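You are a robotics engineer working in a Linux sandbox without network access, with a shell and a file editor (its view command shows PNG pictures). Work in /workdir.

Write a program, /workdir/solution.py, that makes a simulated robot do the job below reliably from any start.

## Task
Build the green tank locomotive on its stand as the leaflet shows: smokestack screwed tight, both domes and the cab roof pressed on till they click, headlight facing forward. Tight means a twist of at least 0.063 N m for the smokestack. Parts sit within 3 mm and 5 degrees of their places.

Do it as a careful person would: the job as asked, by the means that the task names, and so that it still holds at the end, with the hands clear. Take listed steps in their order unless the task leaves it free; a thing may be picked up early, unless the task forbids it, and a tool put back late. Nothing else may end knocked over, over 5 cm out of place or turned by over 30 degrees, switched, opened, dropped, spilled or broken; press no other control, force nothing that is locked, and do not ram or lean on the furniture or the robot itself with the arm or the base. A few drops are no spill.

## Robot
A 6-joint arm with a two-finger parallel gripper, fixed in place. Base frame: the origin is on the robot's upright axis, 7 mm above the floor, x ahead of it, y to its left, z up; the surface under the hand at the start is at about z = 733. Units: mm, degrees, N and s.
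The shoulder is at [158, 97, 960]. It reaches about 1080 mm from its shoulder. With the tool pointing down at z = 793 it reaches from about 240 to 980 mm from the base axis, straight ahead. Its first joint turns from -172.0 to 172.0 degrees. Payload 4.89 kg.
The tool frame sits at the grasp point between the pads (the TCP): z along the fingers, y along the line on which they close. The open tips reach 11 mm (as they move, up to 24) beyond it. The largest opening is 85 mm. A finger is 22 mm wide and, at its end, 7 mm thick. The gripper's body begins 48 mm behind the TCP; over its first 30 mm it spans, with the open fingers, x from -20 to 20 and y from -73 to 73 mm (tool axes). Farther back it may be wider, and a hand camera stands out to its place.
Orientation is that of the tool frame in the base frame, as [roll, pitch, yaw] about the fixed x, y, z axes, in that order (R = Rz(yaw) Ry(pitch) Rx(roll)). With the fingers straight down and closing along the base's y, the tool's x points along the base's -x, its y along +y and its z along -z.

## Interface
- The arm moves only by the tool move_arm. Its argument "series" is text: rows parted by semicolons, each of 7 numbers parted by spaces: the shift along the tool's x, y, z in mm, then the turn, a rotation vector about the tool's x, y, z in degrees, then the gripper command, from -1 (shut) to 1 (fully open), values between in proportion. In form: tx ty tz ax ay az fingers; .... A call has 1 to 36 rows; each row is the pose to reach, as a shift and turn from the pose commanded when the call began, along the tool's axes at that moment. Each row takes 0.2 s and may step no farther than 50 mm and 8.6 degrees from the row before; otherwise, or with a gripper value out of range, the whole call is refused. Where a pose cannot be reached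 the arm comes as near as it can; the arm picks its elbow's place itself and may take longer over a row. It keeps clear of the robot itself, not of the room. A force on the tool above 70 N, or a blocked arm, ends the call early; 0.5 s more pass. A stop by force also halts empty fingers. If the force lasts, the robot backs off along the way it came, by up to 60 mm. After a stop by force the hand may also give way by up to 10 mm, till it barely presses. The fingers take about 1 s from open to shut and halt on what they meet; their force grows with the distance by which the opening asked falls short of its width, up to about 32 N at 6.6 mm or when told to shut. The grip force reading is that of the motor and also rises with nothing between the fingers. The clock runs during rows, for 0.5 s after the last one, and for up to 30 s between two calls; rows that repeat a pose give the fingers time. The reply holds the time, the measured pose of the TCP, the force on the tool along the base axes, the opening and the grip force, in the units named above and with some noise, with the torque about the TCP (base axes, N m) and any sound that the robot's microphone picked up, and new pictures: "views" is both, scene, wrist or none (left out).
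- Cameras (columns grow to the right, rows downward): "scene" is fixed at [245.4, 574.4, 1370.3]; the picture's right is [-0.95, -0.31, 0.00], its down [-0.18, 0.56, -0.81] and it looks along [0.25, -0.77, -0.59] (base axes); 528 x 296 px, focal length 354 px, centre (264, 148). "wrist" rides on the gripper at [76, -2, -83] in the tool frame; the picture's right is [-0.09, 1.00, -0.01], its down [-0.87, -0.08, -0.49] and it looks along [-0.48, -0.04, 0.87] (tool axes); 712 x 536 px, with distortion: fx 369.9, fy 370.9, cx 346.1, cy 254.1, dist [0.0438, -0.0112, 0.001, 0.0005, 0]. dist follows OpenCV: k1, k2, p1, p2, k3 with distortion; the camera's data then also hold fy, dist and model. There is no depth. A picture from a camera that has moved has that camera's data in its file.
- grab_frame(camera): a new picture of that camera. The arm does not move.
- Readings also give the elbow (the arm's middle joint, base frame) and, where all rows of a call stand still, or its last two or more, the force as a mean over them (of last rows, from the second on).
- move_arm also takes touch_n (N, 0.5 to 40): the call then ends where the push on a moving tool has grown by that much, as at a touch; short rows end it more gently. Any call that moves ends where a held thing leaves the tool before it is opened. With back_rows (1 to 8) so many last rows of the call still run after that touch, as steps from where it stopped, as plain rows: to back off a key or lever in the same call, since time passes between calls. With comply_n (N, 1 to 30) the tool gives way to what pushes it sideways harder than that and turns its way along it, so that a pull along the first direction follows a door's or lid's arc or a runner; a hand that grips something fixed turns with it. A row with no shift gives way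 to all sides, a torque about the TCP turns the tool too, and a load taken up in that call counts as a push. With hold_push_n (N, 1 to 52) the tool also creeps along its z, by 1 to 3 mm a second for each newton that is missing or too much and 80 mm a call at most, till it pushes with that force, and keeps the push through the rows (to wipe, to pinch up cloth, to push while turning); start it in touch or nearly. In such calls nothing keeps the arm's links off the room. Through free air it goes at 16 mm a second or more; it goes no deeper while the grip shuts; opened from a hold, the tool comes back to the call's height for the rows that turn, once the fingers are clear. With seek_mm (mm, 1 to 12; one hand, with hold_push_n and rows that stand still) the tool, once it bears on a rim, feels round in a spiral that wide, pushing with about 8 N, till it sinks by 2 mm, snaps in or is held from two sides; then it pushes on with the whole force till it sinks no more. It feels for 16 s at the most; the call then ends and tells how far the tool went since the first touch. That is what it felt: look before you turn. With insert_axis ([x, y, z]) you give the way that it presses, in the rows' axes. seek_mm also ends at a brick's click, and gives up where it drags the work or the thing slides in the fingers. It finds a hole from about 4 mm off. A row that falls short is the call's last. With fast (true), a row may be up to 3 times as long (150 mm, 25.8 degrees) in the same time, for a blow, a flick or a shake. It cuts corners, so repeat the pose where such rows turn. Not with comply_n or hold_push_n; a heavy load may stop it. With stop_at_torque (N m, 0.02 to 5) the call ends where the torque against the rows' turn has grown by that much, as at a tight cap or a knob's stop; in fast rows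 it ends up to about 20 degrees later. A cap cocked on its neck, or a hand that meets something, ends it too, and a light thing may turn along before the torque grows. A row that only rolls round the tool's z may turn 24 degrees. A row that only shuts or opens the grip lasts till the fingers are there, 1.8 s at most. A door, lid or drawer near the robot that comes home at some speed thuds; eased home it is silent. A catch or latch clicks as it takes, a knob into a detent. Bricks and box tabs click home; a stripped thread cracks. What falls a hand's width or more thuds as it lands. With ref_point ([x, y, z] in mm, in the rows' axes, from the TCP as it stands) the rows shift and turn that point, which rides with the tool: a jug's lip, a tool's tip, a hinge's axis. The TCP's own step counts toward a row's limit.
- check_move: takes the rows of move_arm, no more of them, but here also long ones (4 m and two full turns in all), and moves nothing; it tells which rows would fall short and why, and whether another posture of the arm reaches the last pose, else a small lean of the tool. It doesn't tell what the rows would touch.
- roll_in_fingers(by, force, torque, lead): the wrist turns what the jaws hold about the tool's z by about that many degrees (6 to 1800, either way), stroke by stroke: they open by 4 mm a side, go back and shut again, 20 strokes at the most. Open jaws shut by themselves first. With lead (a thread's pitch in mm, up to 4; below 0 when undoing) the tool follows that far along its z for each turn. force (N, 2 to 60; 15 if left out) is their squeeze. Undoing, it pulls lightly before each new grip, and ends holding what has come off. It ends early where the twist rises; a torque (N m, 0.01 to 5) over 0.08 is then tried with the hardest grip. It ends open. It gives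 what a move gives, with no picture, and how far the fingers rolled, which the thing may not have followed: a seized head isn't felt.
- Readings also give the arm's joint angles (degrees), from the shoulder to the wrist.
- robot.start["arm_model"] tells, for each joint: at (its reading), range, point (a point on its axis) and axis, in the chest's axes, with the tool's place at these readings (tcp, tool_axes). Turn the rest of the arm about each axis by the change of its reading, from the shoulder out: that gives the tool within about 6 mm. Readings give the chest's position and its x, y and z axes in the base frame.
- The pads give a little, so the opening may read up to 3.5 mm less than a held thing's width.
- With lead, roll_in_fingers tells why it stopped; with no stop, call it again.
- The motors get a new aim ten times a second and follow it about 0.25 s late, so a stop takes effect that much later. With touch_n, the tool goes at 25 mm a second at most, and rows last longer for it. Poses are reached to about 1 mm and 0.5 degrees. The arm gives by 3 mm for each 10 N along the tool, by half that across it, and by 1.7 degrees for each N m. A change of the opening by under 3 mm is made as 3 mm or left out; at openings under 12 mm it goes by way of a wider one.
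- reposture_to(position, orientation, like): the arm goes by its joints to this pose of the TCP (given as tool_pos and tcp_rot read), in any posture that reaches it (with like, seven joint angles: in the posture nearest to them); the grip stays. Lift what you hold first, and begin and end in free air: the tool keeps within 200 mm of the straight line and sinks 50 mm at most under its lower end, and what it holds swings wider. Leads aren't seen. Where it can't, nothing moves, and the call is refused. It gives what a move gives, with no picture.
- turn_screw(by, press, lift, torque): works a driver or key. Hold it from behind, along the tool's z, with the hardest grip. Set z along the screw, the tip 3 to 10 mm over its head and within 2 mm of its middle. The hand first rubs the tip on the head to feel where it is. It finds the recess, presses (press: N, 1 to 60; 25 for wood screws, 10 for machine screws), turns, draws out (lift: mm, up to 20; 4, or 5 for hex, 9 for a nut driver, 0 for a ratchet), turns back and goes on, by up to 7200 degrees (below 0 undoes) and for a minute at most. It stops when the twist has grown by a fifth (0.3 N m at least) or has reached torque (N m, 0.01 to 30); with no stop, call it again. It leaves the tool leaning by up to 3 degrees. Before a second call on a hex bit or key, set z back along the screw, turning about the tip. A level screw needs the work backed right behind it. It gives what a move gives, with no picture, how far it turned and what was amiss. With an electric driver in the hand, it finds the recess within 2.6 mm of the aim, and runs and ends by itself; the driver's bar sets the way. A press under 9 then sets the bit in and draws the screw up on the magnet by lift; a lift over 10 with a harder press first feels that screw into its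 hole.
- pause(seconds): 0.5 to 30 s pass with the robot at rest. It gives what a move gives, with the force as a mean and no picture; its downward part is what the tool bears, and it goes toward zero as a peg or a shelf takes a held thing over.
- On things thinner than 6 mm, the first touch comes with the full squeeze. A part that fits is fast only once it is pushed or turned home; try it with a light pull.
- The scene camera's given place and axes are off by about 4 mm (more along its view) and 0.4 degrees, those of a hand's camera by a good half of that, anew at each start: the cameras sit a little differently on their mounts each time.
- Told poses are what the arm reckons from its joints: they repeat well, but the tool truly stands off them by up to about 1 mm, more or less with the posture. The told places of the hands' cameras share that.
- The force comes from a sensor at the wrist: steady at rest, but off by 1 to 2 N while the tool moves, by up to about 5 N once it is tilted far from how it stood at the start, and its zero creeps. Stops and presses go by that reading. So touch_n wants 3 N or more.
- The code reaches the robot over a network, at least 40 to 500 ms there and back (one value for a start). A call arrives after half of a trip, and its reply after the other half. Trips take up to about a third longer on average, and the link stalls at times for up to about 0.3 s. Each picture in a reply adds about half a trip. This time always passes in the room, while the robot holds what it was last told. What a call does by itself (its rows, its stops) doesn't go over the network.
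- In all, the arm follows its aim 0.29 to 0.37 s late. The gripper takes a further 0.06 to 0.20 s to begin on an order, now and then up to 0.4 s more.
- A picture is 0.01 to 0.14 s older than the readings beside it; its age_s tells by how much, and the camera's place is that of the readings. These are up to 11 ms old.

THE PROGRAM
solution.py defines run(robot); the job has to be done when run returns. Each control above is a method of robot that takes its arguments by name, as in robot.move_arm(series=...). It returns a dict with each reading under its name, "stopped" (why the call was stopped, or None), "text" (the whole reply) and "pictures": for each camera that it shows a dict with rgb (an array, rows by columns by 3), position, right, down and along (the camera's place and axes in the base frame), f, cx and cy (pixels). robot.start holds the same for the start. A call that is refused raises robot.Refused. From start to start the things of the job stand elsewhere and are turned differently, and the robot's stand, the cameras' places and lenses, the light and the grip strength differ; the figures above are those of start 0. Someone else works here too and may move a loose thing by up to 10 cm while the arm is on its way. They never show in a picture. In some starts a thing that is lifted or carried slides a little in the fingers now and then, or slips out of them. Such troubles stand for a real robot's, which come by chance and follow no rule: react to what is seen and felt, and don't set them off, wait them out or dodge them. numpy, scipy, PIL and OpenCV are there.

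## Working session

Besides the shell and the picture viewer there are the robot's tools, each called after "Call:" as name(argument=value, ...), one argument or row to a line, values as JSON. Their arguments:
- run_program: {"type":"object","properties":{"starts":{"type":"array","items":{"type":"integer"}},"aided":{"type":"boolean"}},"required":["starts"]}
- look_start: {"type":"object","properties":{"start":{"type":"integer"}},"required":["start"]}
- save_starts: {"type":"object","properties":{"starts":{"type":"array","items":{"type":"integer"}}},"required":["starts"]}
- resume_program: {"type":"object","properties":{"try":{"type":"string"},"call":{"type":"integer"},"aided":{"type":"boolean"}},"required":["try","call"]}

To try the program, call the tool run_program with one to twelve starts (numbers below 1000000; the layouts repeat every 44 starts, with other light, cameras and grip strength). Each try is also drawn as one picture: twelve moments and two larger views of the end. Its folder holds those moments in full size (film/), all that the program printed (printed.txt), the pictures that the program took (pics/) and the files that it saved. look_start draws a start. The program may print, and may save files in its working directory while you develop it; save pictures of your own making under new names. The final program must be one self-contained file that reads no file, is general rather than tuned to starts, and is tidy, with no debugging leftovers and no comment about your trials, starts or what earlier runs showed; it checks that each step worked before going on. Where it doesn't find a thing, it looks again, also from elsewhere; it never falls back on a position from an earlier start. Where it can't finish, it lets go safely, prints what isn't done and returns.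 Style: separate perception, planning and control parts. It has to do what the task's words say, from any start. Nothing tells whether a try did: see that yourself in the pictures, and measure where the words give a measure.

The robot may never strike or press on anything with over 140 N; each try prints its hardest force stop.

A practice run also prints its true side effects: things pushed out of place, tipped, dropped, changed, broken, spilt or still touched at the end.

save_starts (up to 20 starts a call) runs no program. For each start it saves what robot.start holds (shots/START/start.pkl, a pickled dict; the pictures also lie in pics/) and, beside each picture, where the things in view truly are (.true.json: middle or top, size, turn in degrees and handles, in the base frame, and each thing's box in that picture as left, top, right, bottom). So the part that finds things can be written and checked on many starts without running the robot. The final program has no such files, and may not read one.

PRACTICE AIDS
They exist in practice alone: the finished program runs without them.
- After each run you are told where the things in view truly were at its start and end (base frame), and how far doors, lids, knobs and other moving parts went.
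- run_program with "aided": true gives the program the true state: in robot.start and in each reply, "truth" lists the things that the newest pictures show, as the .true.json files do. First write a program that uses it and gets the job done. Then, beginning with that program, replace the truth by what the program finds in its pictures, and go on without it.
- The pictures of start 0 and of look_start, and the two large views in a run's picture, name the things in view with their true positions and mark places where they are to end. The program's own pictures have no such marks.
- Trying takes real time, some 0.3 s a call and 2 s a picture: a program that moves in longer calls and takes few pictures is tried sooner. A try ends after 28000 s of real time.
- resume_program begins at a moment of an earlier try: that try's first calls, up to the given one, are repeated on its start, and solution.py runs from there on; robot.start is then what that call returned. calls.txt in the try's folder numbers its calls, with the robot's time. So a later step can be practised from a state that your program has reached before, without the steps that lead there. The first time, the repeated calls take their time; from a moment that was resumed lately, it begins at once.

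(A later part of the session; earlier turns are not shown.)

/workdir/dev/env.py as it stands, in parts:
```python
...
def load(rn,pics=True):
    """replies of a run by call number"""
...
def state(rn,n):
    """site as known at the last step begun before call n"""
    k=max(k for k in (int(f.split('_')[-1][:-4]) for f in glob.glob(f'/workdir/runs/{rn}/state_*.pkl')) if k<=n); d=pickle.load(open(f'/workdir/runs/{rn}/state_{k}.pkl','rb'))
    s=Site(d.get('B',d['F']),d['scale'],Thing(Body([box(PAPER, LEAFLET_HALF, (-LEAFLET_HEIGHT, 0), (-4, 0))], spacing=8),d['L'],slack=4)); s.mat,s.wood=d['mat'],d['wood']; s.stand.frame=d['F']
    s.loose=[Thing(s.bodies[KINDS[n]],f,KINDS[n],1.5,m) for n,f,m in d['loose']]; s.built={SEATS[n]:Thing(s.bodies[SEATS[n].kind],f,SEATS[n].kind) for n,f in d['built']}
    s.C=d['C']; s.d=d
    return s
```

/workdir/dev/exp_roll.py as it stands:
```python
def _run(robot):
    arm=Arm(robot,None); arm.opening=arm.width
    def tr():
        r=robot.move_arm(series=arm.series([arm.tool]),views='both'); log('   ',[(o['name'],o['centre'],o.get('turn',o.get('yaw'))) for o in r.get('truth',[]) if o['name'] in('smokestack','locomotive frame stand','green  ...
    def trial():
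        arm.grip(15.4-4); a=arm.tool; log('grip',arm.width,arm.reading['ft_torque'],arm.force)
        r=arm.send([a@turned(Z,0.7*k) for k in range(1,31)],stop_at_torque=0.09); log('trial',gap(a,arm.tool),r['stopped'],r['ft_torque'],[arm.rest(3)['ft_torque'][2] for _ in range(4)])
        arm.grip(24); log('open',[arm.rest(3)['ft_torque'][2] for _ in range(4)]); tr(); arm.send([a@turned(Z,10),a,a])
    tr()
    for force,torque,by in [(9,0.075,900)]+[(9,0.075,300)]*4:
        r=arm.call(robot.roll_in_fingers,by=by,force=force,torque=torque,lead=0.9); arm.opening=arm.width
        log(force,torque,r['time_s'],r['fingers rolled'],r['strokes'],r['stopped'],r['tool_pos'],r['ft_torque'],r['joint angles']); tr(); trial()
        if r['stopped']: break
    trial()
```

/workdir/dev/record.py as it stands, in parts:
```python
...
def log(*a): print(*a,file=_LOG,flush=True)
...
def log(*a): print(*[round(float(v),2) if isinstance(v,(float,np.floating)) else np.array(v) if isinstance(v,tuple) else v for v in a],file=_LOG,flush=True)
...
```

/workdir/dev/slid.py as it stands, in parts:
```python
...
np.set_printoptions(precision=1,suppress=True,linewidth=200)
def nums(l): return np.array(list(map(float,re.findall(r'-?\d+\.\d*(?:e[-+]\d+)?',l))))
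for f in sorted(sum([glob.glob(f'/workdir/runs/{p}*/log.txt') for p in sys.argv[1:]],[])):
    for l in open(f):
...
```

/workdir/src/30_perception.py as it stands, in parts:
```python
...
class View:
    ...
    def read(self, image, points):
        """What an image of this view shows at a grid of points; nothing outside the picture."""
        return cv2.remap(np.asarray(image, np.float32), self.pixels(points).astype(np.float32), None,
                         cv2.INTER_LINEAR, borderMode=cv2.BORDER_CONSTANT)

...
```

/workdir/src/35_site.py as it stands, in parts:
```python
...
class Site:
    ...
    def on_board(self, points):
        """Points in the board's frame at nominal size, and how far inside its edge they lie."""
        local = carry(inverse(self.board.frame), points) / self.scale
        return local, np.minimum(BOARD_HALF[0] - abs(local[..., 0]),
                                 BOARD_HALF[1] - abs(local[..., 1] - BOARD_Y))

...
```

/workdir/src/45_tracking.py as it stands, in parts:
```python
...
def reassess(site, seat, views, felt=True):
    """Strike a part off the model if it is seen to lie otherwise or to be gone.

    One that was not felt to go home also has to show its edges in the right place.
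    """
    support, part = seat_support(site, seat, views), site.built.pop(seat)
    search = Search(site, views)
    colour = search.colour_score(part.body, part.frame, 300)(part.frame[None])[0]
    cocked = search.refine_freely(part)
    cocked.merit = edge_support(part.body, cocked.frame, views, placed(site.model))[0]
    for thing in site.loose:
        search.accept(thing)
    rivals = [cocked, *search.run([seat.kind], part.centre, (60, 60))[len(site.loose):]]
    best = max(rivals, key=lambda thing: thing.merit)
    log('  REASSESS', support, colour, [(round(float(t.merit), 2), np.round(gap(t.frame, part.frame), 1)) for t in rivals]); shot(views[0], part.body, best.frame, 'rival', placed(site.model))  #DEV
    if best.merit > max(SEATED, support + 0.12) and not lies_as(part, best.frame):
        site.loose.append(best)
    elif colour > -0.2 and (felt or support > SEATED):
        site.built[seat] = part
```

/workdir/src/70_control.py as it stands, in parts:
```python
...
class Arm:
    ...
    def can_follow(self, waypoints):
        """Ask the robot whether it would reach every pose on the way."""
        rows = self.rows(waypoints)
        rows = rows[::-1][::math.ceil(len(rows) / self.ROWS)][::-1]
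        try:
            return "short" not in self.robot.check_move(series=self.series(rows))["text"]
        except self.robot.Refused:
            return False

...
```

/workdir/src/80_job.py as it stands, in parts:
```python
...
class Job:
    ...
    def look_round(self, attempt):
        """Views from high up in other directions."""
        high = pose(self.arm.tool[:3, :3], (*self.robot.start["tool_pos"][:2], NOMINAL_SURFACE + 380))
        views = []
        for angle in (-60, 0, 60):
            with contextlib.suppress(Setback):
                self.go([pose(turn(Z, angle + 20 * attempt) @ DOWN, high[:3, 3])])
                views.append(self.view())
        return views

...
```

Call:
run_program(
  starts=[3,4],
)

```text
start 3: the program ran to its end; ended at 1202 s after 442 calls; force stops 0; side effects: none; picture: runs/021_start3/film.png
truly, at the start (base frame, mm): red driving wheelset middle [694.0, 18.0, 752.0], turned 159.0 degrees; red driving wheelset middle [633.0, 64.0, 752.0], turned 118.0 degrees; red driving wheelset middle [599.0, -12.0, 752.0], turned 166.0 degrees; can motor middle [586.0, -85.0, 755.0], turned 94.0 degrees; cylinder block middle [761.0, -64.0, 748.0], turned 73.0 degrees; running board middle [500.0, -265.0, 749.0], turned 64.0 degrees; side tank middle [374.0, -289.0, 752.0], turned -152.0 degrees; side tank middle [456.0, -128.0, 748.0], turned -82.0 degrees; green boiler middle [565.0, -458.0, 761.0], turned 51.0 degrees; green cab middle [669.0, -322.0, 761.0], turned 7.0 degrees; coal bunker middle [375.0, -650.0, 743.0], turned 82.0 degrees; red headlight middle [382.0, -353.0, 746.0], turned 127.0 degrees; cab roof middle [391.0, -483.0, 746.0], turned 1.0 degrees; smokestack middle [339.0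, -343.0, 746.0], turned 73.0 degrees; green sand dome middle [514.0, -93.0, 746.0], turned 83.0 degrees; brass steam dome middle [396.0, -203.0, 739.0], turned -134.0 degrees
truly, at the end (base frame, mm): cylinder block middle [625.0, -247.0, 774.0], turned 54.0 degrees; running board middle [586.0, -302.0, 783.0], turned -126.0 degrees; side tank middle [567.0, -290.0, 800.0], turned -128.0 degrees; side tank middle [603.0, -316.0, 800.0], turned -125.0 degrees; green boiler middle [600.0, -282.0, 809.0], turned -127.0 degrees; green cab middle [555.0, -345.0, 809.0], turned 54.0 degrees; coal bunker middle [538.0, -368.0, 800.0], turned -126.0 degrees; red headlight middle [632.0, -239.0, 830.0], turned -127.0 degrees; cab roof middle [555.0, -345.0, 833.0], turned 54.0 degrees; smokestack middle [622.0, -253.0, 834.0], turned -41.0 degrees; green sand dome middle [601.0, -280.0, 830.0], turned 72.0 degrees; brass steam dome middle [581.0, -307.0, 832.0], turned -74.0 degrees; locomotive frame stand middle [586.0, -302.0, 767.0], turned -126.0 degrees; tank locomotive kit board middle [548.0, -274.0, 737.0], turned -126.0 degrees; tank locomotive leaflet middle [806.0, -440.0, 863.0], turned -130.0 degrees
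The locomotive is built.

start 4: the program ran to its end; ended at 1541 s after 487 calls; force stops 0; side effects: none; picture: runs/021_start4/film.png
truly, at the start (base frame, mm): red driving wheelset middle [774.0, -347.0, 761.0], turned 136.0 degrees; red driving wheelset middle [811.0, -200.0, 761.0], turned 27.0 degrees; red driving wheelset middle [698.0, -246.0, 761.0], turned 161.0 degrees; can motor middle [556.0, -231.0, 764.0], turned 46.0 degrees; cylinder block middle [418.0, -330.0, 753.0], turned 76.0 degrees; running board middle [691.0, -128.0, 758.0], turned -19.0 degrees; side tank middle [608.0, -297.0, 760.0], turned 163.0 degrees; side tank middle [582.0, -194.0, 760.0], turned 6.0 degrees; green boiler middle [444.0, -482.0, 769.0], turned -107.0 degrees; green cab middle [360.0, -451.0, 769.0], turned 168.0 degrees; coal bunker middle [345.0, -633.0, 760.0], turned -177.0 degrees; cab roof middle [289.0, -537.0, 755.0], turned 143.0 degrees; smokestack middle [530.0, -351.0, 755.0], turned 157.0 degrees; tank locomotive kit board middle [544.0, -409.0, 746.0], turned -130.0 degrees
truly, at the end (base frame, mm): cylinder block middle [622.0, -388.0, 782.0], turned 50.0 degrees; running board middle [580.0, -438.0, 791.0], turned -130.0 degrees; side tank middle [562.0, -426.0, 809.0], turned -131.0 degrees; side tank middle [595.0, -454.0, 809.0], turned 50.0 degrees; green boiler middle [595.0, -420.0, 817.0], turned -131.0 degrees; green cab middle [546.0, -479.0, 817.0], turned -130.0 degrees; coal bunker middle [527.0, -500.0, 808.0], turned 50.0 degrees; red headlight middle [630.0, -380.0, 838.0], turned -132.0 degrees; cab roof middle [546.0, -479.0, 841.0], turned -130.0 degrees; smokestack middle [618.0, -393.0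, 842.0], turned 162.0 degrees; green sand dome middle [596.0, -419.0, 838.0], turned -174.0 degrees; brass steam dome middle [574.0, -444.0, 840.0], turned -45.0 degrees; locomotive frame stand middle [580.0, -439.0, 775.0], turned -130.0 degrees; tank locomotive kit board middle [544.0, -409.0, 746.0], turned -130.0 degrees; tank locomotive leaflet middle [768.0, -619.0, 872.0], turned -137.0 degrees
The locomotive is built.
```

```bash
cd /workdir && cat > dev/rep.py <<'E'
"""python dev/rep.py prefix..: the notable lines of the logs"""
import sys,re,glob,numpy as np
np.set_printoptions(precision=1,suppress=True,linewidth=200)
def nums(l): return np.array(list(map(float,re.findall(r'-?\d+\.\d*(?:e[-+]\d+)?',l))))
for f in sorted(sum([glob.glob(f'/workdir/runs/{p}*/log.txt') for p in sys.argv[1:]],[])):
    L=open(f).read().splitlines(); print('==',f.split('/')[3],L[0],L[-1]); out=[]; seat=''; low=[]
    def flush():
        global out
        if out: print(' ',seat,':',' | '.join(out))
        out=[]
    for l in L[1:]:
        w=l.split()[0] if l.split() else ''
        if w not in('lowered','pushed') and low:
            if len(low)>1: out.append('low '+' '.join(str(v).replace('  ',' ') for v in low))
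            low=[]
        if ' call ' in l: flush(); seat=l.rsplit(' ',1)[0].replace(' call ','@')
        elif w=='found': print('  found',l.count('(')) if l.count('(')!=16 else 0
        elif w in('lowered','pushed'): low.append(nums(l)[:3])
        elif w in('SETBACK','REASSESS','undo') or 'REFUSED' in l or 'Error' in l or 'File' in l: out.append(l.strip()[:140])
        elif w=='regrasp': out.append('regrasp')
        elif w=='hand' and l.rstrip().endswith(('SUNK','SLID')): n=nums(l); out.append(f'{l.split()[-1]} {n[[6,8,10]]} {n[12:].round(2).tolist()}')
        elif w=='model':
            n=nums(l)
            if np.hypot(*n[:2])>0.8 or abs(n[2])>0.6 or n[3]<0.48: out.append(f'model {n[:3]} {n[3]}') if not(out and out[-1].startswith('model')) else 0
        elif w=='seated' and nums(l)[2]<0.48: out.append(l.strip())
        elif w=='located' and nums(l)[0]<0.42: out.append(l.strip())
        elif w=='rolled': out.append('rolled '+('T' if 'rose' in l else '')+str(nums(l)[0]))
        elif w=='twisted': out.append('tw '+('T' if 'grew' in l else '')+str(nums(l)[2]))
        elif w.isupper() and w!='END': out.append(l.strip()[:140])
    flush()
E
python dev/rep.py 021
```

```text
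== 021_start3 calibrated 0.93 [ 0.03 -1.45  3.17] 0.68 END 442 1049.7
  rear wheelset 0@28 : SETBACK it no longer lies where it was
  cylinder block 0@103 : low [-0.6 -0.1 3.8] [0.1 0.5 0.1]
  smokestack 0@269 : regrasp | rolled 720.0 | tw 20.8 | rolled 360.0 | tw 20.9 | rolled T121.0 | tw T10.9
== 021_start4 calibrated 0.93 [-0.22  1.18 -0.8 ] 0.57 END 487 1279.94
  right side tank 0@168 : low [-0.1 -0.3 3. ] [0.3 0.6 3.2] [-0.5 -0.5 2.6] [ 1.7 -1.3 3.5] [ 0.1 -0.  3.1] [ 0.1 -0.9 -0.8]
  smokestack 0@260 : regrasp | regrasp | rolled 720.0 | tw 20.8 | rolled 360.0 | tw T20.3
  sand dome 0@331 : seated sand dome 0.45 0.11 0.45 210.36 | SETBACK the arm has no free way
  sand dome 1@351 : seated sand dome 0.13 0.23 0.46 211.51 | SETBACK the arm has no free way
  sand dome 2@356 : seated sand dome 0.28 0.21 0.47 211.38 | SETBACK the arm has no free way
  sand dome 3@361 : seated sand dome 0.33 0.33 0.43 210.95 | SETBACK the arm has no free way
  sand dome 4@366 : seated sand dome 0.31 0.38 0.46 211.5 | SETBACK the arm has no free way
  sand dome 5@371 : seated sand dome 0.41 0.44 0.45 210.99 | SETBACK the arm has no free way
  sand dome 6@376 : seated sand dome 0.28 0.11 0.47 211.66 | SETBACK the arm has no free way
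  sand dome 7@381 : seated sand dome 0.38 0.61 0.46 211.23 | SETBACK the arm has no free way
  sand dome 8@386 : seated sand dome 0.39 0.45 0.46 211.76 | SETBACK the arm has no free way
```

Call:
run_program(
  starts=[0,1,8,9,11,13],
)

```text
start 0: the program ran to its end; ended at 1322 s after 469 calls; force stops 0; side effects: none; picture: runs/022_start0/film.png
truly, at the start (base frame, mm): red driving wheelset middle [489.0, 183.0, 756.0], turned 171.0 degrees; red driving wheelset middle [652.0, -55.0, 756.0], turned -15.0 degrees; red driving wheelset middle [468.0, 82.0, 756.0], turned -68.0 degrees; can motor middle [525.0, 19.0, 759.0], turned 89.0 degrees; cylinder block middle [375.0, -106.0, 752.0], turned 138.0 degrees; running board middle [445.0, -119.0, 753.0], turned 79.0 degrees; side tank middle [417.0, 25.0, 755.0], turned -50.0 degrees; side tank middle [599.0, 148.0, 755.0], turned 180.0 degrees; green boiler middle [650.0, -169.0, 764.0], turned 65.0 degrees; green cab middle [538.0, -404.0, 764.0], turned 7.0 degrees; coal bunker middle [344.0, -321.0, 755.0], turned 145.0 degrees; red headlight middle [390.0, -498.0, 749.0], turned 127.0 degrees; cab roof middle [469.0, -344.0, 749.0], turned 134.0 degrees; smokestack middle [629.0, -262.0, 749.0], turned -76.0 degrees; green sand dome middle [490.0, -512.0, 749.0], turned 78.0 degrees; brass steam dome middle [422.0, -496.0, 751.0], turned -131.0 degrees
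truly, at the end (base frame, mm): cylinder block middle [568.0, -84.0, 778.0], turned 78.0 degrees; running board middle [553.0, -151.0, 788.0], turned -102.0 degrees; side tank middle [575.0, -158.0, 806.0], turned -101.0 degrees; side tank middle [530.0, -148.0, 806.0], turned 76.0 degrees; green boiler middle [558.0, -127.0, 815.0], turned -103.0 degrees; green cab middle [541.0, -206.0, 815.0], turned 78.0 degrees; coal bunker middle [536.0, -234.0, 805.0], turned -102.0 degrees; red headlight middle [570.0, -73.0, 836.0], turned -103.0 degrees; cab roof middle [541.0, -206.0, 840.0], turned 78.0 degrees; smokestack middle [566.0, -91.0, 841.0], turned -20.0 degrees; green sand dome middle [558.0, -125.0, 837.0], turned 83.0 degrees; brass steam dome middle [550.0, -159.0, 839.0], turned -92.0 degrees; locomotive frame stand middle [553.0, -152.0, 771.0], turned -102.0 degrees; tank locomotive kit board middle [505.0, -141.0, 740.0], turned -102.0 degrees; tank locomotive leaflet middle [803.0, -183.0, 866.0], turned -98.0 degrees
The locomotive is built.

start 1: the program ran to its end; ended at 1185 s after 403 calls; force stops 0; side effects: none; picture: runs/022_start1/film.png
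truly, at the start (base frame, mm): red driving wheelset middle [791.0, -356.0, 752.0], turned -131.0 degrees; red driving wheelset middle [785.0, -136.0, 756.0], turned 122.0 degrees; red driving wheelset middle [771.0, -6.0, 756.0], turned 122.0 degrees; can motor middle [532.0, -230.0, 760.0], turned -79.0 degrees; cylinder block middle [605.0, -82.0, 747.0], turned 76.0 degrees; running board middle [450.0, -403.0, 753.0], turned -133.0 degrees; side tank middle [880.0, -90.0, 756.0], turned -168.0 degrees; side tank middle [797.0, -43.0, 756.0], turned 177.0 degrees; green boiler middle [495.0, -523.0, 765.0], turned -46.0 degrees; green cab middle [297.0, -492.0, 762.0], turned 132.0 degrees; coal bunker middle [398.0, -644.0, 755.0], turned 25.0 degrees; red headlight middle [571.0, -465.0, 749.0], turned 29.0 degrees; cab roof middle [414.0, -564.0, 750.0], turned -106.0 degrees; smokestack middle [777.0, -256.0, 749.0], turned 19.0 degrees; green sand dome middle [709.0, -188.0, 750.0], turned -22.0 degrees; brass steam dome middle [516.0, -675.0, 752.0], turned -111.0 degrees
truly, at the end (base frame, mm): red driving wheelset middle [692.0, -323.0, 774.0], turned -126.0 degrees; red driving wheelset middle [650.0, -381.0, 774.0], turned 53.0 degrees; red driving wheelset middle [672.0, -352.0, 774.0], turned 54.0 degrees; cylinder block middle [711.0, -298.0, 779.0], turned 54.0 degrees; running board middle [669.0, -354.0, 789.0], turned -126.0 degrees; side tank middle [649.0, -342.0, 807.0], turned -128.0 degrees; side tank middle [687.0, -370.0, 807.0], turned -125.0 degrees; green boiler middle [684.0, -334.0, 816.0], turned -127.0 degrees; green cab middle [636.0, -400.0, 816.0], turned -126.0 degrees; coal bunker middle [618.0, -424.0, 807.0], turned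 -127.0 degrees; red headlight middle [571.0, -465.0, 749.0], turned 29.0 degrees; cab roof middle [414.0, -564.0, 750.0], turned -106.0 degrees; smokestack middle [707.0, -303.0, 843.0], turned -115.0 degrees; green sand dome middle [685.0, -332.0, 839.0], turned -41.0 degrees; brass steam dome middle [516.0, -675.0, 752.0], turned -111.0 degrees; locomotive frame stand middle [669.0, -355.0, 771.0], turned -126.0 degrees
Not done: the sand dome could not be put on: the arm has no free way; the sand dome is not fastened; still to be put on: steam dome, cab roof, headlight.

start 8: the program ran to its end; ended at 1416 s after 791 calls; force stops 0; side effects: none; picture: runs/022_start8/film.png
truly, at the start (base frame, mm): red driving wheelset middle [559.0, -496.0, 763.0], turned 114.0 degrees; red driving wheelset middle [513.0, -124.0, 767.0], turned -140.0 degrees; red driving wheelset middle [695.0, -221.0, 772.0], turned -32.0 degrees; can motor middle [412.0, -511.0, 775.0], turned -88.0 degrees; cylinder block middle [452.0, -163.0, 763.0], turned 167.0 degrees; running board middle [328.0, -361.0, 769.0], turned -128.0 degrees; side tank middle [475.0, -226.0, 771.0], turned 127.0 degrees; side tank middle [771.0, -305.0, 771.0], turned -9.0 degrees; green boiler middle [273.0, -585.0, 780.0], turned -70.0 degrees; green cab middle [212.0, -490.0, 780.0], turned 155.0 degrees; coal bunker middle [131.0, -419.0, 771.0], turned -32.0 degrees; red headlight middle [64.0, -403.0, 756.0], turned -25.0 degrees; cab roof middle [131.0, -620.0, 765.0], turned 60.0 degrees; smokestack middle [260.0, -276.0, 757.0], turned 102.0 degrees; green sand dome middle [422.0, -241.0, 765.0], turned -145.0 degrees; brass steam dome middle [229.0, -335.0,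 767.0], turned -10.0 degrees
truly, at the end (base frame, mm): red driving wheelset middle [429.0, -422.0, 788.0], turned 32.0 degrees; red driving wheelset middle [458.0, -404.0, 788.0], turned -148.0 degrees; red driving wheelset middle [400.0, -440.0, 788.0], turned -148.0 degrees; cylinder block middle [483.0, -389.0, 793.0], turned -148.0 degrees; running board middle [425.0, -424.0, 802.0], turned -148.0 degrees; side tank middle [412.0, -406.0, 820.0], turned -150.0 degrees; side tank middle [435.0, -444.0, 820.0], turned 31.0 degrees; green boiler middle [446.0, -411.0, 829.0], turned -149.0 degrees; green cab middle [380.0, -452.0, 829.0], turned -148.0 degrees; coal bunker middle [356.0, -467.0, 819.0], turned -148.0 degrees; red headlight middle [64.0, -403.0, 756.0], turned -25.0 degrees; cab roof middle [380.0, -452.0, 853.0], turned -148.0 degrees; smokestack middle [477.0, -393.0, 854.0], turned -81.0 degrees; green sand dome middle [448.0, -410.0, 850.0], turned -159.0 degrees; brass steam dome middle [419.0, -428.0, 852.0], turned 4.0 degrees; locomotive frame stand middle [426.0, -424.0, 786.0], turned -148.0 degrees
Not done: the headlight could not be put on: the arm has no free way; still to be put on: headlight.

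start 9: the program ran to its end; ended at 1297 s after 440 calls; force stops 0; side effects: none; picture: runs/022_start9/film.png
truly, at the start (base frame, mm): red driving wheelset middle [536.0, -173.0, 763.0], turned 8.0 degrees; red driving wheelset middle [800.0, -126.0, 763.0], turned 134.0 degrees; red driving wheelset middle [669.0, -211.0, 763.0], turned 139.0 degrees; can motor middle [853.0, -94.0, 766.0], turned -46.0 degrees; cylinder block middle [787.0, -66.0, 759.0], turned -7.0 degrees; running board middle [531.0, -301.0, 760.0], turned 53.0 degrees; side tank middle [406.0, -337.0, 762.0], turned 75.0 degrees; side tank middle [658.0, -454.0, 762.0], turned -31.0 degrees; green boiler middle [435.0, -476.0, 771.0], turned -3.0 degrees; green cab middle [371.0, -614.0, 771.0], turned -153.0 degrees; coal bunker middle [627.0, -528.0, 753.0], turned 148.0 degrees; red headlight middle [456.0, -301.0, 756.0], turned -59.0 degrees; cab roof middle [379.0, -532.0, 756.0], turned -118.0 degrees; smokestack middle [575.0, -151.0, 756.0], turned -174.0 degrees; brass steam dome middle [431.0, -355.0, 758.0], turned 132.0 degrees; locomotive frame stand middle [615.0, -362.0, 777.0], turned -131.0 degrees
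truly, at the end (base frame, mm): cylinder block middle [661.0, -313.0, 784.0], turned -144.0 degrees; running board middle [606.0, -352.0, 794.0], turned -144.0 degrees; side tank middle [591.0, -335.0, 811.0], turned 34.0 degrees; side tank middle [618.0, -371.0, 811.0], turned -143.0 degrees; green boiler middle [626.0, -338.0, 820.0], turned -144.0 degrees; green cab middle [563.0, -385.0, 820.0], turned -144.0 degrees; coal bunker middle [539.0, -401.0, 811.0], turned -144.0 degrees; red headlight middle [670.0, -306.0, 841.0], turned -144.0 degrees; cab roof middle [563.0, -385.0, 845.0], turned -144.0 degrees; smokestack middle [656.0, -317.0, 846.0], turned -46.0 degrees; green sand dome middle [628.0, -337.0, 842.0], turned -101.0 degrees; brass steam dome middle [600.0, -357.0, 844.0], turned 127.0 degrees; locomotive frame stand middle [606.0, -353.0, 777.0], turned -144.0 degrees; tank locomotive kit board middle [579.0, -331.0, 747.0], turned -131.0 degrees; tank locomotive leaflet middle [852.0, -487.0, 873.0], turned -138.0 degrees
The locomotive is built.

start 11: the program ran to its end; ended at 1183 s after 413 calls; force stops 0; side effects: none; picture: runs/022_start11/film.png
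truly, at the start (base frame, mm): red driving wheelset middle [727.0, -241.0, 762.0], turned -11.0 degrees; red driving wheelset middle [731.0, -167.0, 762.0], turned -47.0 degrees; red driving wheelset middle [801.0, -330.0, 762.0], turned -62.0 degrees; can motor middle [630.0, -163.0, 766.0], turned -142.0 degrees; cylinder block middle [729.0, -407.0, 758.0], turned 133.0 degrees; running board middle [461.0, -370.0, 759.0], turned 37.0 degrees; side tank middle [561.0, -211.0, 762.0], turned 152.0 degrees; side tank middle [821.0, -270.0, 762.0], turned -50.0 degrees; green boiler middle [328.0, -693.0, 771.0], turned -3.0 degrees; green cab middle [265.0, -582.0, 771.0], turned -170.0 degrees; coal bunker middle [323.0, -390.0, 759.0], turned 72.0 degrees; red headlight middle [309.0, -447.0, 755.0], turned 115.0 degrees; cab roof middle [241.0, -503.0, 756.0], turned 54.0 degrees; smokestack middle [618.0, -307.0, 756.0], turned 179.0 degrees; brass steam dome middle [174.0, -591.0, 758.0], turned -26.0 degrees; tank locomotive kit board middle [509.0, -432.0, 747.0], turned -134.0 degrees
truly, at the end (base frame, mm): cylinder block middle [592.0, -416.0, 785.0], turned 46.0 degrees; running board middle [544.0, -466.0, 794.0], turned -134.0 degrees; side tank middle [526.0, -451.0, 812.0], turned -136.0 degrees; side tank middle [559.0, -483.0, 812.0], turned 45.0 degrees; green boiler middle [561.0, -448.0, 821.0], turned -135.0 degrees; green cab middle [505.0, -505.0, 821.0], turned -134.0 degrees; coal bunker middle [485.0, -526.0, 812.0], turned -135.0 degrees; red headlight middle [600.0, -409.0, 843.0], turned -134.0 degrees; cab roof middle [505.0, -505.0, 846.0], turned 45.0 degrees; smokestack middle [588.0, -422.0, 847.0], turned 177.0 degrees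; green sand dome middle [563.0, -447.0, 843.0], turned -45.0 degrees; brass steam dome middle [538.0, -471.0, 845.0], turned -17.0 degrees; locomotive frame stand middle [544.0, -466.0, 777.0], turned -134.0 degrees; tank locomotive kit board middle [509.0, -432.0, 747.0], turned -134.0 degrees; tank locomotive leaflet middle [696.0, -660.0, 873.0], turned -136.0 degrees
The locomotive is built.

start 13: the program ran to its end; ended at 1250 s after 437 calls; force stops 0; side effects: none; picture: runs/022_start13/film.png
truly, at the start (base frame, mm): red driving wheelset middle [430.0, 126.0, 749.0], turned -139.0 degrees; red driving wheelset middle [620.0, 159.0, 753.0], turned -112.0 degrees; red driving wheelset middle [543.0, 255.0, 753.0], turned 176.0 degrees; can motor middle [402.0, -42.0, 757.0], turned -156.0 degrees; cylinder block middle [442.0, 50.0, 749.0], turned 14.0 degrees; running board middle [465.0, -81.0, 750.0], turned -111.0 degrees; side tank middle [581.0, 284.0, 753.0], turned 103.0 degrees; side tank middle [543.0, 110.0, 753.0], turned -174.0 degrees; green boiler middle [584.0, -380.0, 760.0], turned -11.0 degrees; green cab middle [481.0, -287.0, 762.0], turned -60.0 degrees; coal bunker middle [634.0, -197.0, 752.0], turned 25.0 degrees; cab roof middle [438.0, -394.0, 747.0], turned 58.0 degrees; smokestack middle [442.0, -322.0, 747.0], turned 70.0 degrees; green sand dome middle [388.0, -137.0, 747.0], turned -5.0 degrees; brass steam dome middle [355.0, -217.0, 749.0], turned -1.0 degrees; locomotive frame stand middle [582.0, -85.0, 768.0], turned -105.0 degrees
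truly, at the end (base frame, mm): red driving wheelset middle [586.0, -45.0, 770.0], turned -119.0 degrees; red driving wheelset middle [551.0, -105.0, 770.0], turned 60.0 degrees; cylinder block middle [601.0, -19.0, 775.0], turned 61.0 degrees; running board middle [567.0, -78.0, 785.0], turned -120.0 degrees; side tank middle [586.0, -91.0, 803.0], turned 61.0 degrees; side tank middle [546.0, -69.0, 803.0], turned -121.0 degrees; green boiler middle [579.0, -57.0, 812.0], turned -120.0 degrees; green cab middle [540.0, -126.0, 812.0], turned -120.0 degrees; coal bunker middle [525.0, -151.0, 802.0], turned -119.0 degrees; red headlight middle [606.0, -9.0, 833.0], turned -120.0 degrees; cab roof middle [540.0, -126.0, 836.0], turned 60.0 degrees; smokestack middle [597.0, -25.0, 837.0], turned -147.0 degrees; green sand dome middle [580.0, -55.0, 833.0], turned 5.0 degrees; brass steam dome middle [563.0, -85.0, 835.0], turned -19.0 degrees; locomotive frame stand middle [567.0, -79.0, 768.0], turned -120.0 degrees; tank locomotive kit board middle [535.0, -73.0, 738.0], turned -105.0 degrees
The locomotive is built.
```

```bash
cd /workdir && python dev/rep.py 022 | grep -v "sand dome [2-9]" | cut -c1-330; grep -A12 "rolled None 720" runs/022_start9/log.txt runs/022_start13/log.txt | cut -d/ -f3- | cut -c1-220
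```

```text
== 022_start0 calibrated 0.97 [-0.33  0.54  0.69] 0.61 END 469 1151.2
  boiler 0@189 : low [-0.1 -0.3 13.5] [0.1 0.4 0.2]
  cab 0@213 : low [ 0.3 0.2 33.8] [-1.1 -0.2 -0.3]
  smokestack 0@257 : regrasp | regrasp | rolled 720.0 | tw 20.9 | rolled T177.0 | tw T0.91
== 022_start1 calibrated 0.99 [-2.86  0.84  0.46] 0.56 END 403 1097.37
  rear wheelset 0@28 : low [ 1.2 -0.2 14.7] [ 0.6 -0.2 15.4] [-0. -0.4 16.3] [ 0.1 -0.5 16. ] [ 1.3 -0.3 0.8]
  cab 0@217 : located 0.36 [-333.55  220.04   20.08] [-0.27 -0.06  0.96]
  smokestack 0@258 : regrasp | regrasp | rolled 720.0 | tw 20.8 | rolled 360.0 | tw 21.1 | rolled T151.0 | tw T5.5
  sand dome 0@335 : SUNK [0.1 0.6 0. ] [0.47, 0.55, 0.56] | seated sand dome 0.46 0.15 0.38 240.93 | SETBACK the arm has no free way
  sand dome 1@355 : seated sand dome 0.16 0.26 0.4 242.85 | SETBACK the arm has no free way
== 022_start11 calibrated 0.97 [-5.65  0.25  2.04] 0.62 END 413 1071.25
  smokestack 0@251 : regrasp | rolled 720.0 | tw 21.2 | rolled 360.0 | tw T10.4
== 022_start13 calibrated 0.96 [-1.37 -1.34  3.16] 0.59 END 437 1148.92
  middle wheelset 0@48 : SETBACK it no longer lies where it was
  smokestack 0@264 : regrasp | rolled 720.0 | tw 21.1 | rolled 360.0 | tw 20.9 | rolled T141.0 | tw T5.72 | model [ 0.  -0.1 -0.5] 0.18
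== 022_start8 calibrated 0.94 [-1.83 -0.87  0.78] 0.62 END 791 1232.95
  front wheelset 0@68 : located 0.4 [249.18 223.93   9.41] [ 0.06 -0.25  0.97]
  smokestack 0@249 : regrasp | regrasp | rolled 720.0 | tw 21.1 | rolled 360.0 | tw 20.9 | rolled T61.0 | tw T2.1
  headlight 0@406 : SETBACK the arm has no free way
  headlight 1@428 : SETBACK the arm has no free way
  headlight 2@474 : SETBACK the arm has no free way
  headlight 3@514 : SETBACK the arm has no free way
  headlight 4@554 : SETBACK the arm has no free way
  headlight 5@591 : SETBACK the arm has no free way
  headlight 6@631 : SETBACK the arm has no free way
  headlight 7@671 : SETBACK the arm has no free way
  headlight 8@708 : SETBACK the arm has no free way
  headlight 9@748 : SETBACK the arm has no free way
== 022_start9 calibrated 0.95 [0.26 0.8  6.25] 0.63 END 440 1165.16
  middle wheelset 0@48 : low [ 0.3 -0. 14.4] [-0.1 0.2 15.2] [ 0. -0.5 15. ] [ 0.8 -0.3 0.9]
  cylinder block 0@95 : low [-0.5 0.  6.7] [-0.3 -0.1 6.7] [-0.4 -0.1 0.2]
  smokestack 0@263 : regrasp | rolled 720.0 | tw 20.9 | rolled T218.0 | tw T8.0 | model [-0.2  0.2  0.1] 0.21
  cab roof 0@378 : model [ 0.6 -0.5  0.3] 0.62
log.txt:  rolled None 720.0 [ 0.08  0.12 -0.98] 
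log.txt-  twisted 14.8 [ 0.14 20.9 ] None [0.0, 0.01, -0.01]
log.txt-  rolled the twist at the wrist rose to the torque asked for 218.0 [-0.82  0.22 -0.38] 
log.txt-  twisted 15.1 [0.33 8.  ] stopped in row 14: the torque grew by the amount asked; the commanded pose is now the measured one [-0.01, 0.0, 0.06]
log.txt-  model [-0.23  0.17  0.06] 0.21 12497.53
log.txt-  model [-1.45  1.18 -1.41] 0.22 12326.09
log.txt-  model [-33.01  -5.35 -13.08] 0.29 10247.12
log.txt-  model [-22.24   1.59 -12.32] 0.33 10076.08
log.txt-  model [ -9.74  10.57 -12.5 ] 0.54 10357.6
log.txt-  model [ -9.74  10.57 -12.51] 0.54 10357.78
log.txt-  model [  4.42  20.95 -12.42] 0.32 10231.75
log.txt-  model [ 11.99  26.46 -12.93] 0.31 9912.2
log.txt-  model [ 16.8   30.85 -12.51] 0.3 9668.07
--
log.txt:  rolled None 720.0 [-0.49 -0.14 -0.68] 
log.txt-  twisted 15.2 [ 0.2 21.1] None [-0.06, -0.05, 0.03]
log.txt-  rolled None 360.0 [-0.29 -0.14 -0.58] 
log.txt-  twisted 14.9 [ 0.1 20.9] None [-0.05, -0.09, 0.04]
log.txt-  rolled the twist at the wrist rose to the torque asked for 141.0 [-0.19 -0.04 -0.48] 
log.txt-  twisted 15.5 [0.5  5.72] stopped in row 9: the torque grew by the amount asked; the commanded pose is now the measured one [-0.08, 0.01, 0.08]
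log.txt-  model [ 0.04 -0.11 -0.54] 0.18 11372.03
log.txt-  model [-0.99  0.05 -1.7 ] 0.19 11097.09
log.txt-  model [-36.04 -30.62 -14.45] 0.25 9051.57
log.txt-  model [-28.12 -17.03 -14.44] 0.27 9248.06
log.txt-  model [-21.73  -6.43 -14.81] 0.32 9463.52
log.txt-  model [-14.86   5.68 -14.95] 0.54 9678.37
log.txt-  model [-14.84   5.68 -14.93] 0.54 9678.19
```

```bash
cd /workdir/dev && grep -A8 "^headlight 0" ../runs/022_start8/log.txt | cut -c1-200; cat > t16.py <<'E'
from env import *
rn='022_start8'; R=load(rn); s=state(rn,407)
for n in range(406,430):
    r=R[n]; print(n,r['call'],r.get('tool_pos'),r.get('joint angles'), r['text'][:420].replace('\n',' / ') if r['call']=='check_move' and n in(407,409,411,413,414,415,420,427) else '')
print([ (t.kind.name,t.centre,s.on_board(t.centre)) for t in s.loose])
E
python t16.py; grep -n "roll_in" ../runs/022_start9/calls.txt ../runs/022_start13/calls.txt | cut -c1-200
```

```text
headlight 0 call 406 1126.4
  former 0.62 0.62 [0.36 0.6 ]
 located 0.62 [-315.13  221.86   -0.36] [0. 0. 1.]
 plan 11.25 2.09 1.38 19.25 27.25 [-0.   -0.   -1.    7.    0.   27.19]
SETBACK the arm has no free way
headlight 1 call 428 1138.2
  model [-0.02  0.1  -0.03] 0.65 9748.28
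  seated left side tank 0.39 1.65 0.81 869.67
  seated right side tank 0.58 1.63 0.75 596.81
406 move_arm [435.4, -423.7, 920.5] [-55.0, 15.4, 0.0, 112.1, 137.6, 106.7, 58.6] 
407 check_move None None would fall short: row 17, 18, 19, 20 (row 17: the arm would meet the robot's body; short by 12.0 mm and 4.0 degrees; no clear posture reaches the last pose from here; it does with the tool turned by [-2.0, 15.0, 0.0] degrees about the base axes)
408 check_move None None 
409 check_move None None would fall short: row 17, 18, 19, 20, 21, 22, 23, 24 (row 17: the arm would meet the robot's body; short by 16.0 mm and 5.0 degrees; no clear posture reaches the last pose from here; it does with the tool turned by [-2.0, 15.0, 0.0] degrees about the base axes)
410 check_move None None 
411 check_move None None would fall short: row 16, 17, 18, 19, 20, 21, 22, 23 (row 16: the arm would meet the robot's body; short by 4.0 mm and 1.0 degrees; no clear posture reaches the last pose from here; it does with the tool turned by [-2.0, 15.0, 0.0] degrees about the base axes)
412 check_move None None 
413 check_move None None would fall short: row 21, 22, 23, 24 (row 21: the arm would meet the robot's body; short by 4.0 mm and 2.0 degrees; no clear posture reaches the last pose from here; it does with the tool turned by [3.0, 15.0, 2.0] degrees about the base axes)
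414 check_move None None would fall short: row 21, 22, 23, 24, 25, 26, 27 (row 21: the arm would meet the robot's body; short by 8.0 mm and 3.0 degrees; no clear posture reaches the last pose from here; it does with the tool turned by [3.0, 15.0, 2.0] degrees about the base axes)
415 check_move None None would fall short: row 21, 22, 23, 24, 25, 26, 27, 28 (row 21: the arm would meet the robot's body; short by 10.0 mm and 4.0 degrees; no clear posture reaches the last pose from here; it does with the tool turned by [3.0, 15.0, 2.0] degrees about the base axes)
416 check_move None None 
417 check_move None None 
418 check_move None None 
419 check_move None None 
420 check_move None None would fall short: row 15, 16, 17, 18, 19, 20, 21, 22, 23, 24 (row 15: the arm would meet the robot's body; short by 13.0 mm and 4.0 degrees; no clear posture reaches the last pose from here; it does with the tool turned by [16.0, 24.0, 10.0] degrees about the base axes)
421 check_move None None 
422 check_move None None 
423 move_arm [104.6, -389.7, 836.0] [-101.9, 3.5, 0.0, 138.2, 142.5, 92.3, -110.2] 
424 check_move None None 
425 move_arm [60.7, -423.0, 844.4] [-106.4, 4.9, 0.0, 141.0, 158.3, 93.3, 15.0] 
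426 check_move None None 
427 check_move None None would fall short: row 1, 2, 3, 4, 5, 6, 7, 8, 9, 10, 11, 12, 13, 14, 15, 16 (row 1: the arm would meet the robot's body; short by 1.0 mm and 3.0 degrees; no clear posture reaches the last pose from here; it does with the tool turned by [14.0, -6.0, 0.0] degrees about the base axes)
428 check_move None None 
429 move_arm [60.8, -423.1, 844.4] [-106.4, 4.9, 0.0, 141.0, 158.3, 93.3, 15.1] 
[('headlight', array([  64.98, -402.42,  757.39]), (array([-315.09,  221.86,   -0.87]), np.float64(-16.86011944876023)))]
../runs/022_start9/calls.txt:304:304 911.6 s roll_in_fingers
../runs/022_start9/calls.txt:309:309 950.5 s roll_in_fingers
../runs/022_start13/calls.txt:305:305 863.9 s roll_in_fingers
../runs/022_start13/calls.txt:310:310 905.6 s roll_in_fingers
../runs/022_start13/calls.txt:315:315 943.7 s roll_in_fingers
```

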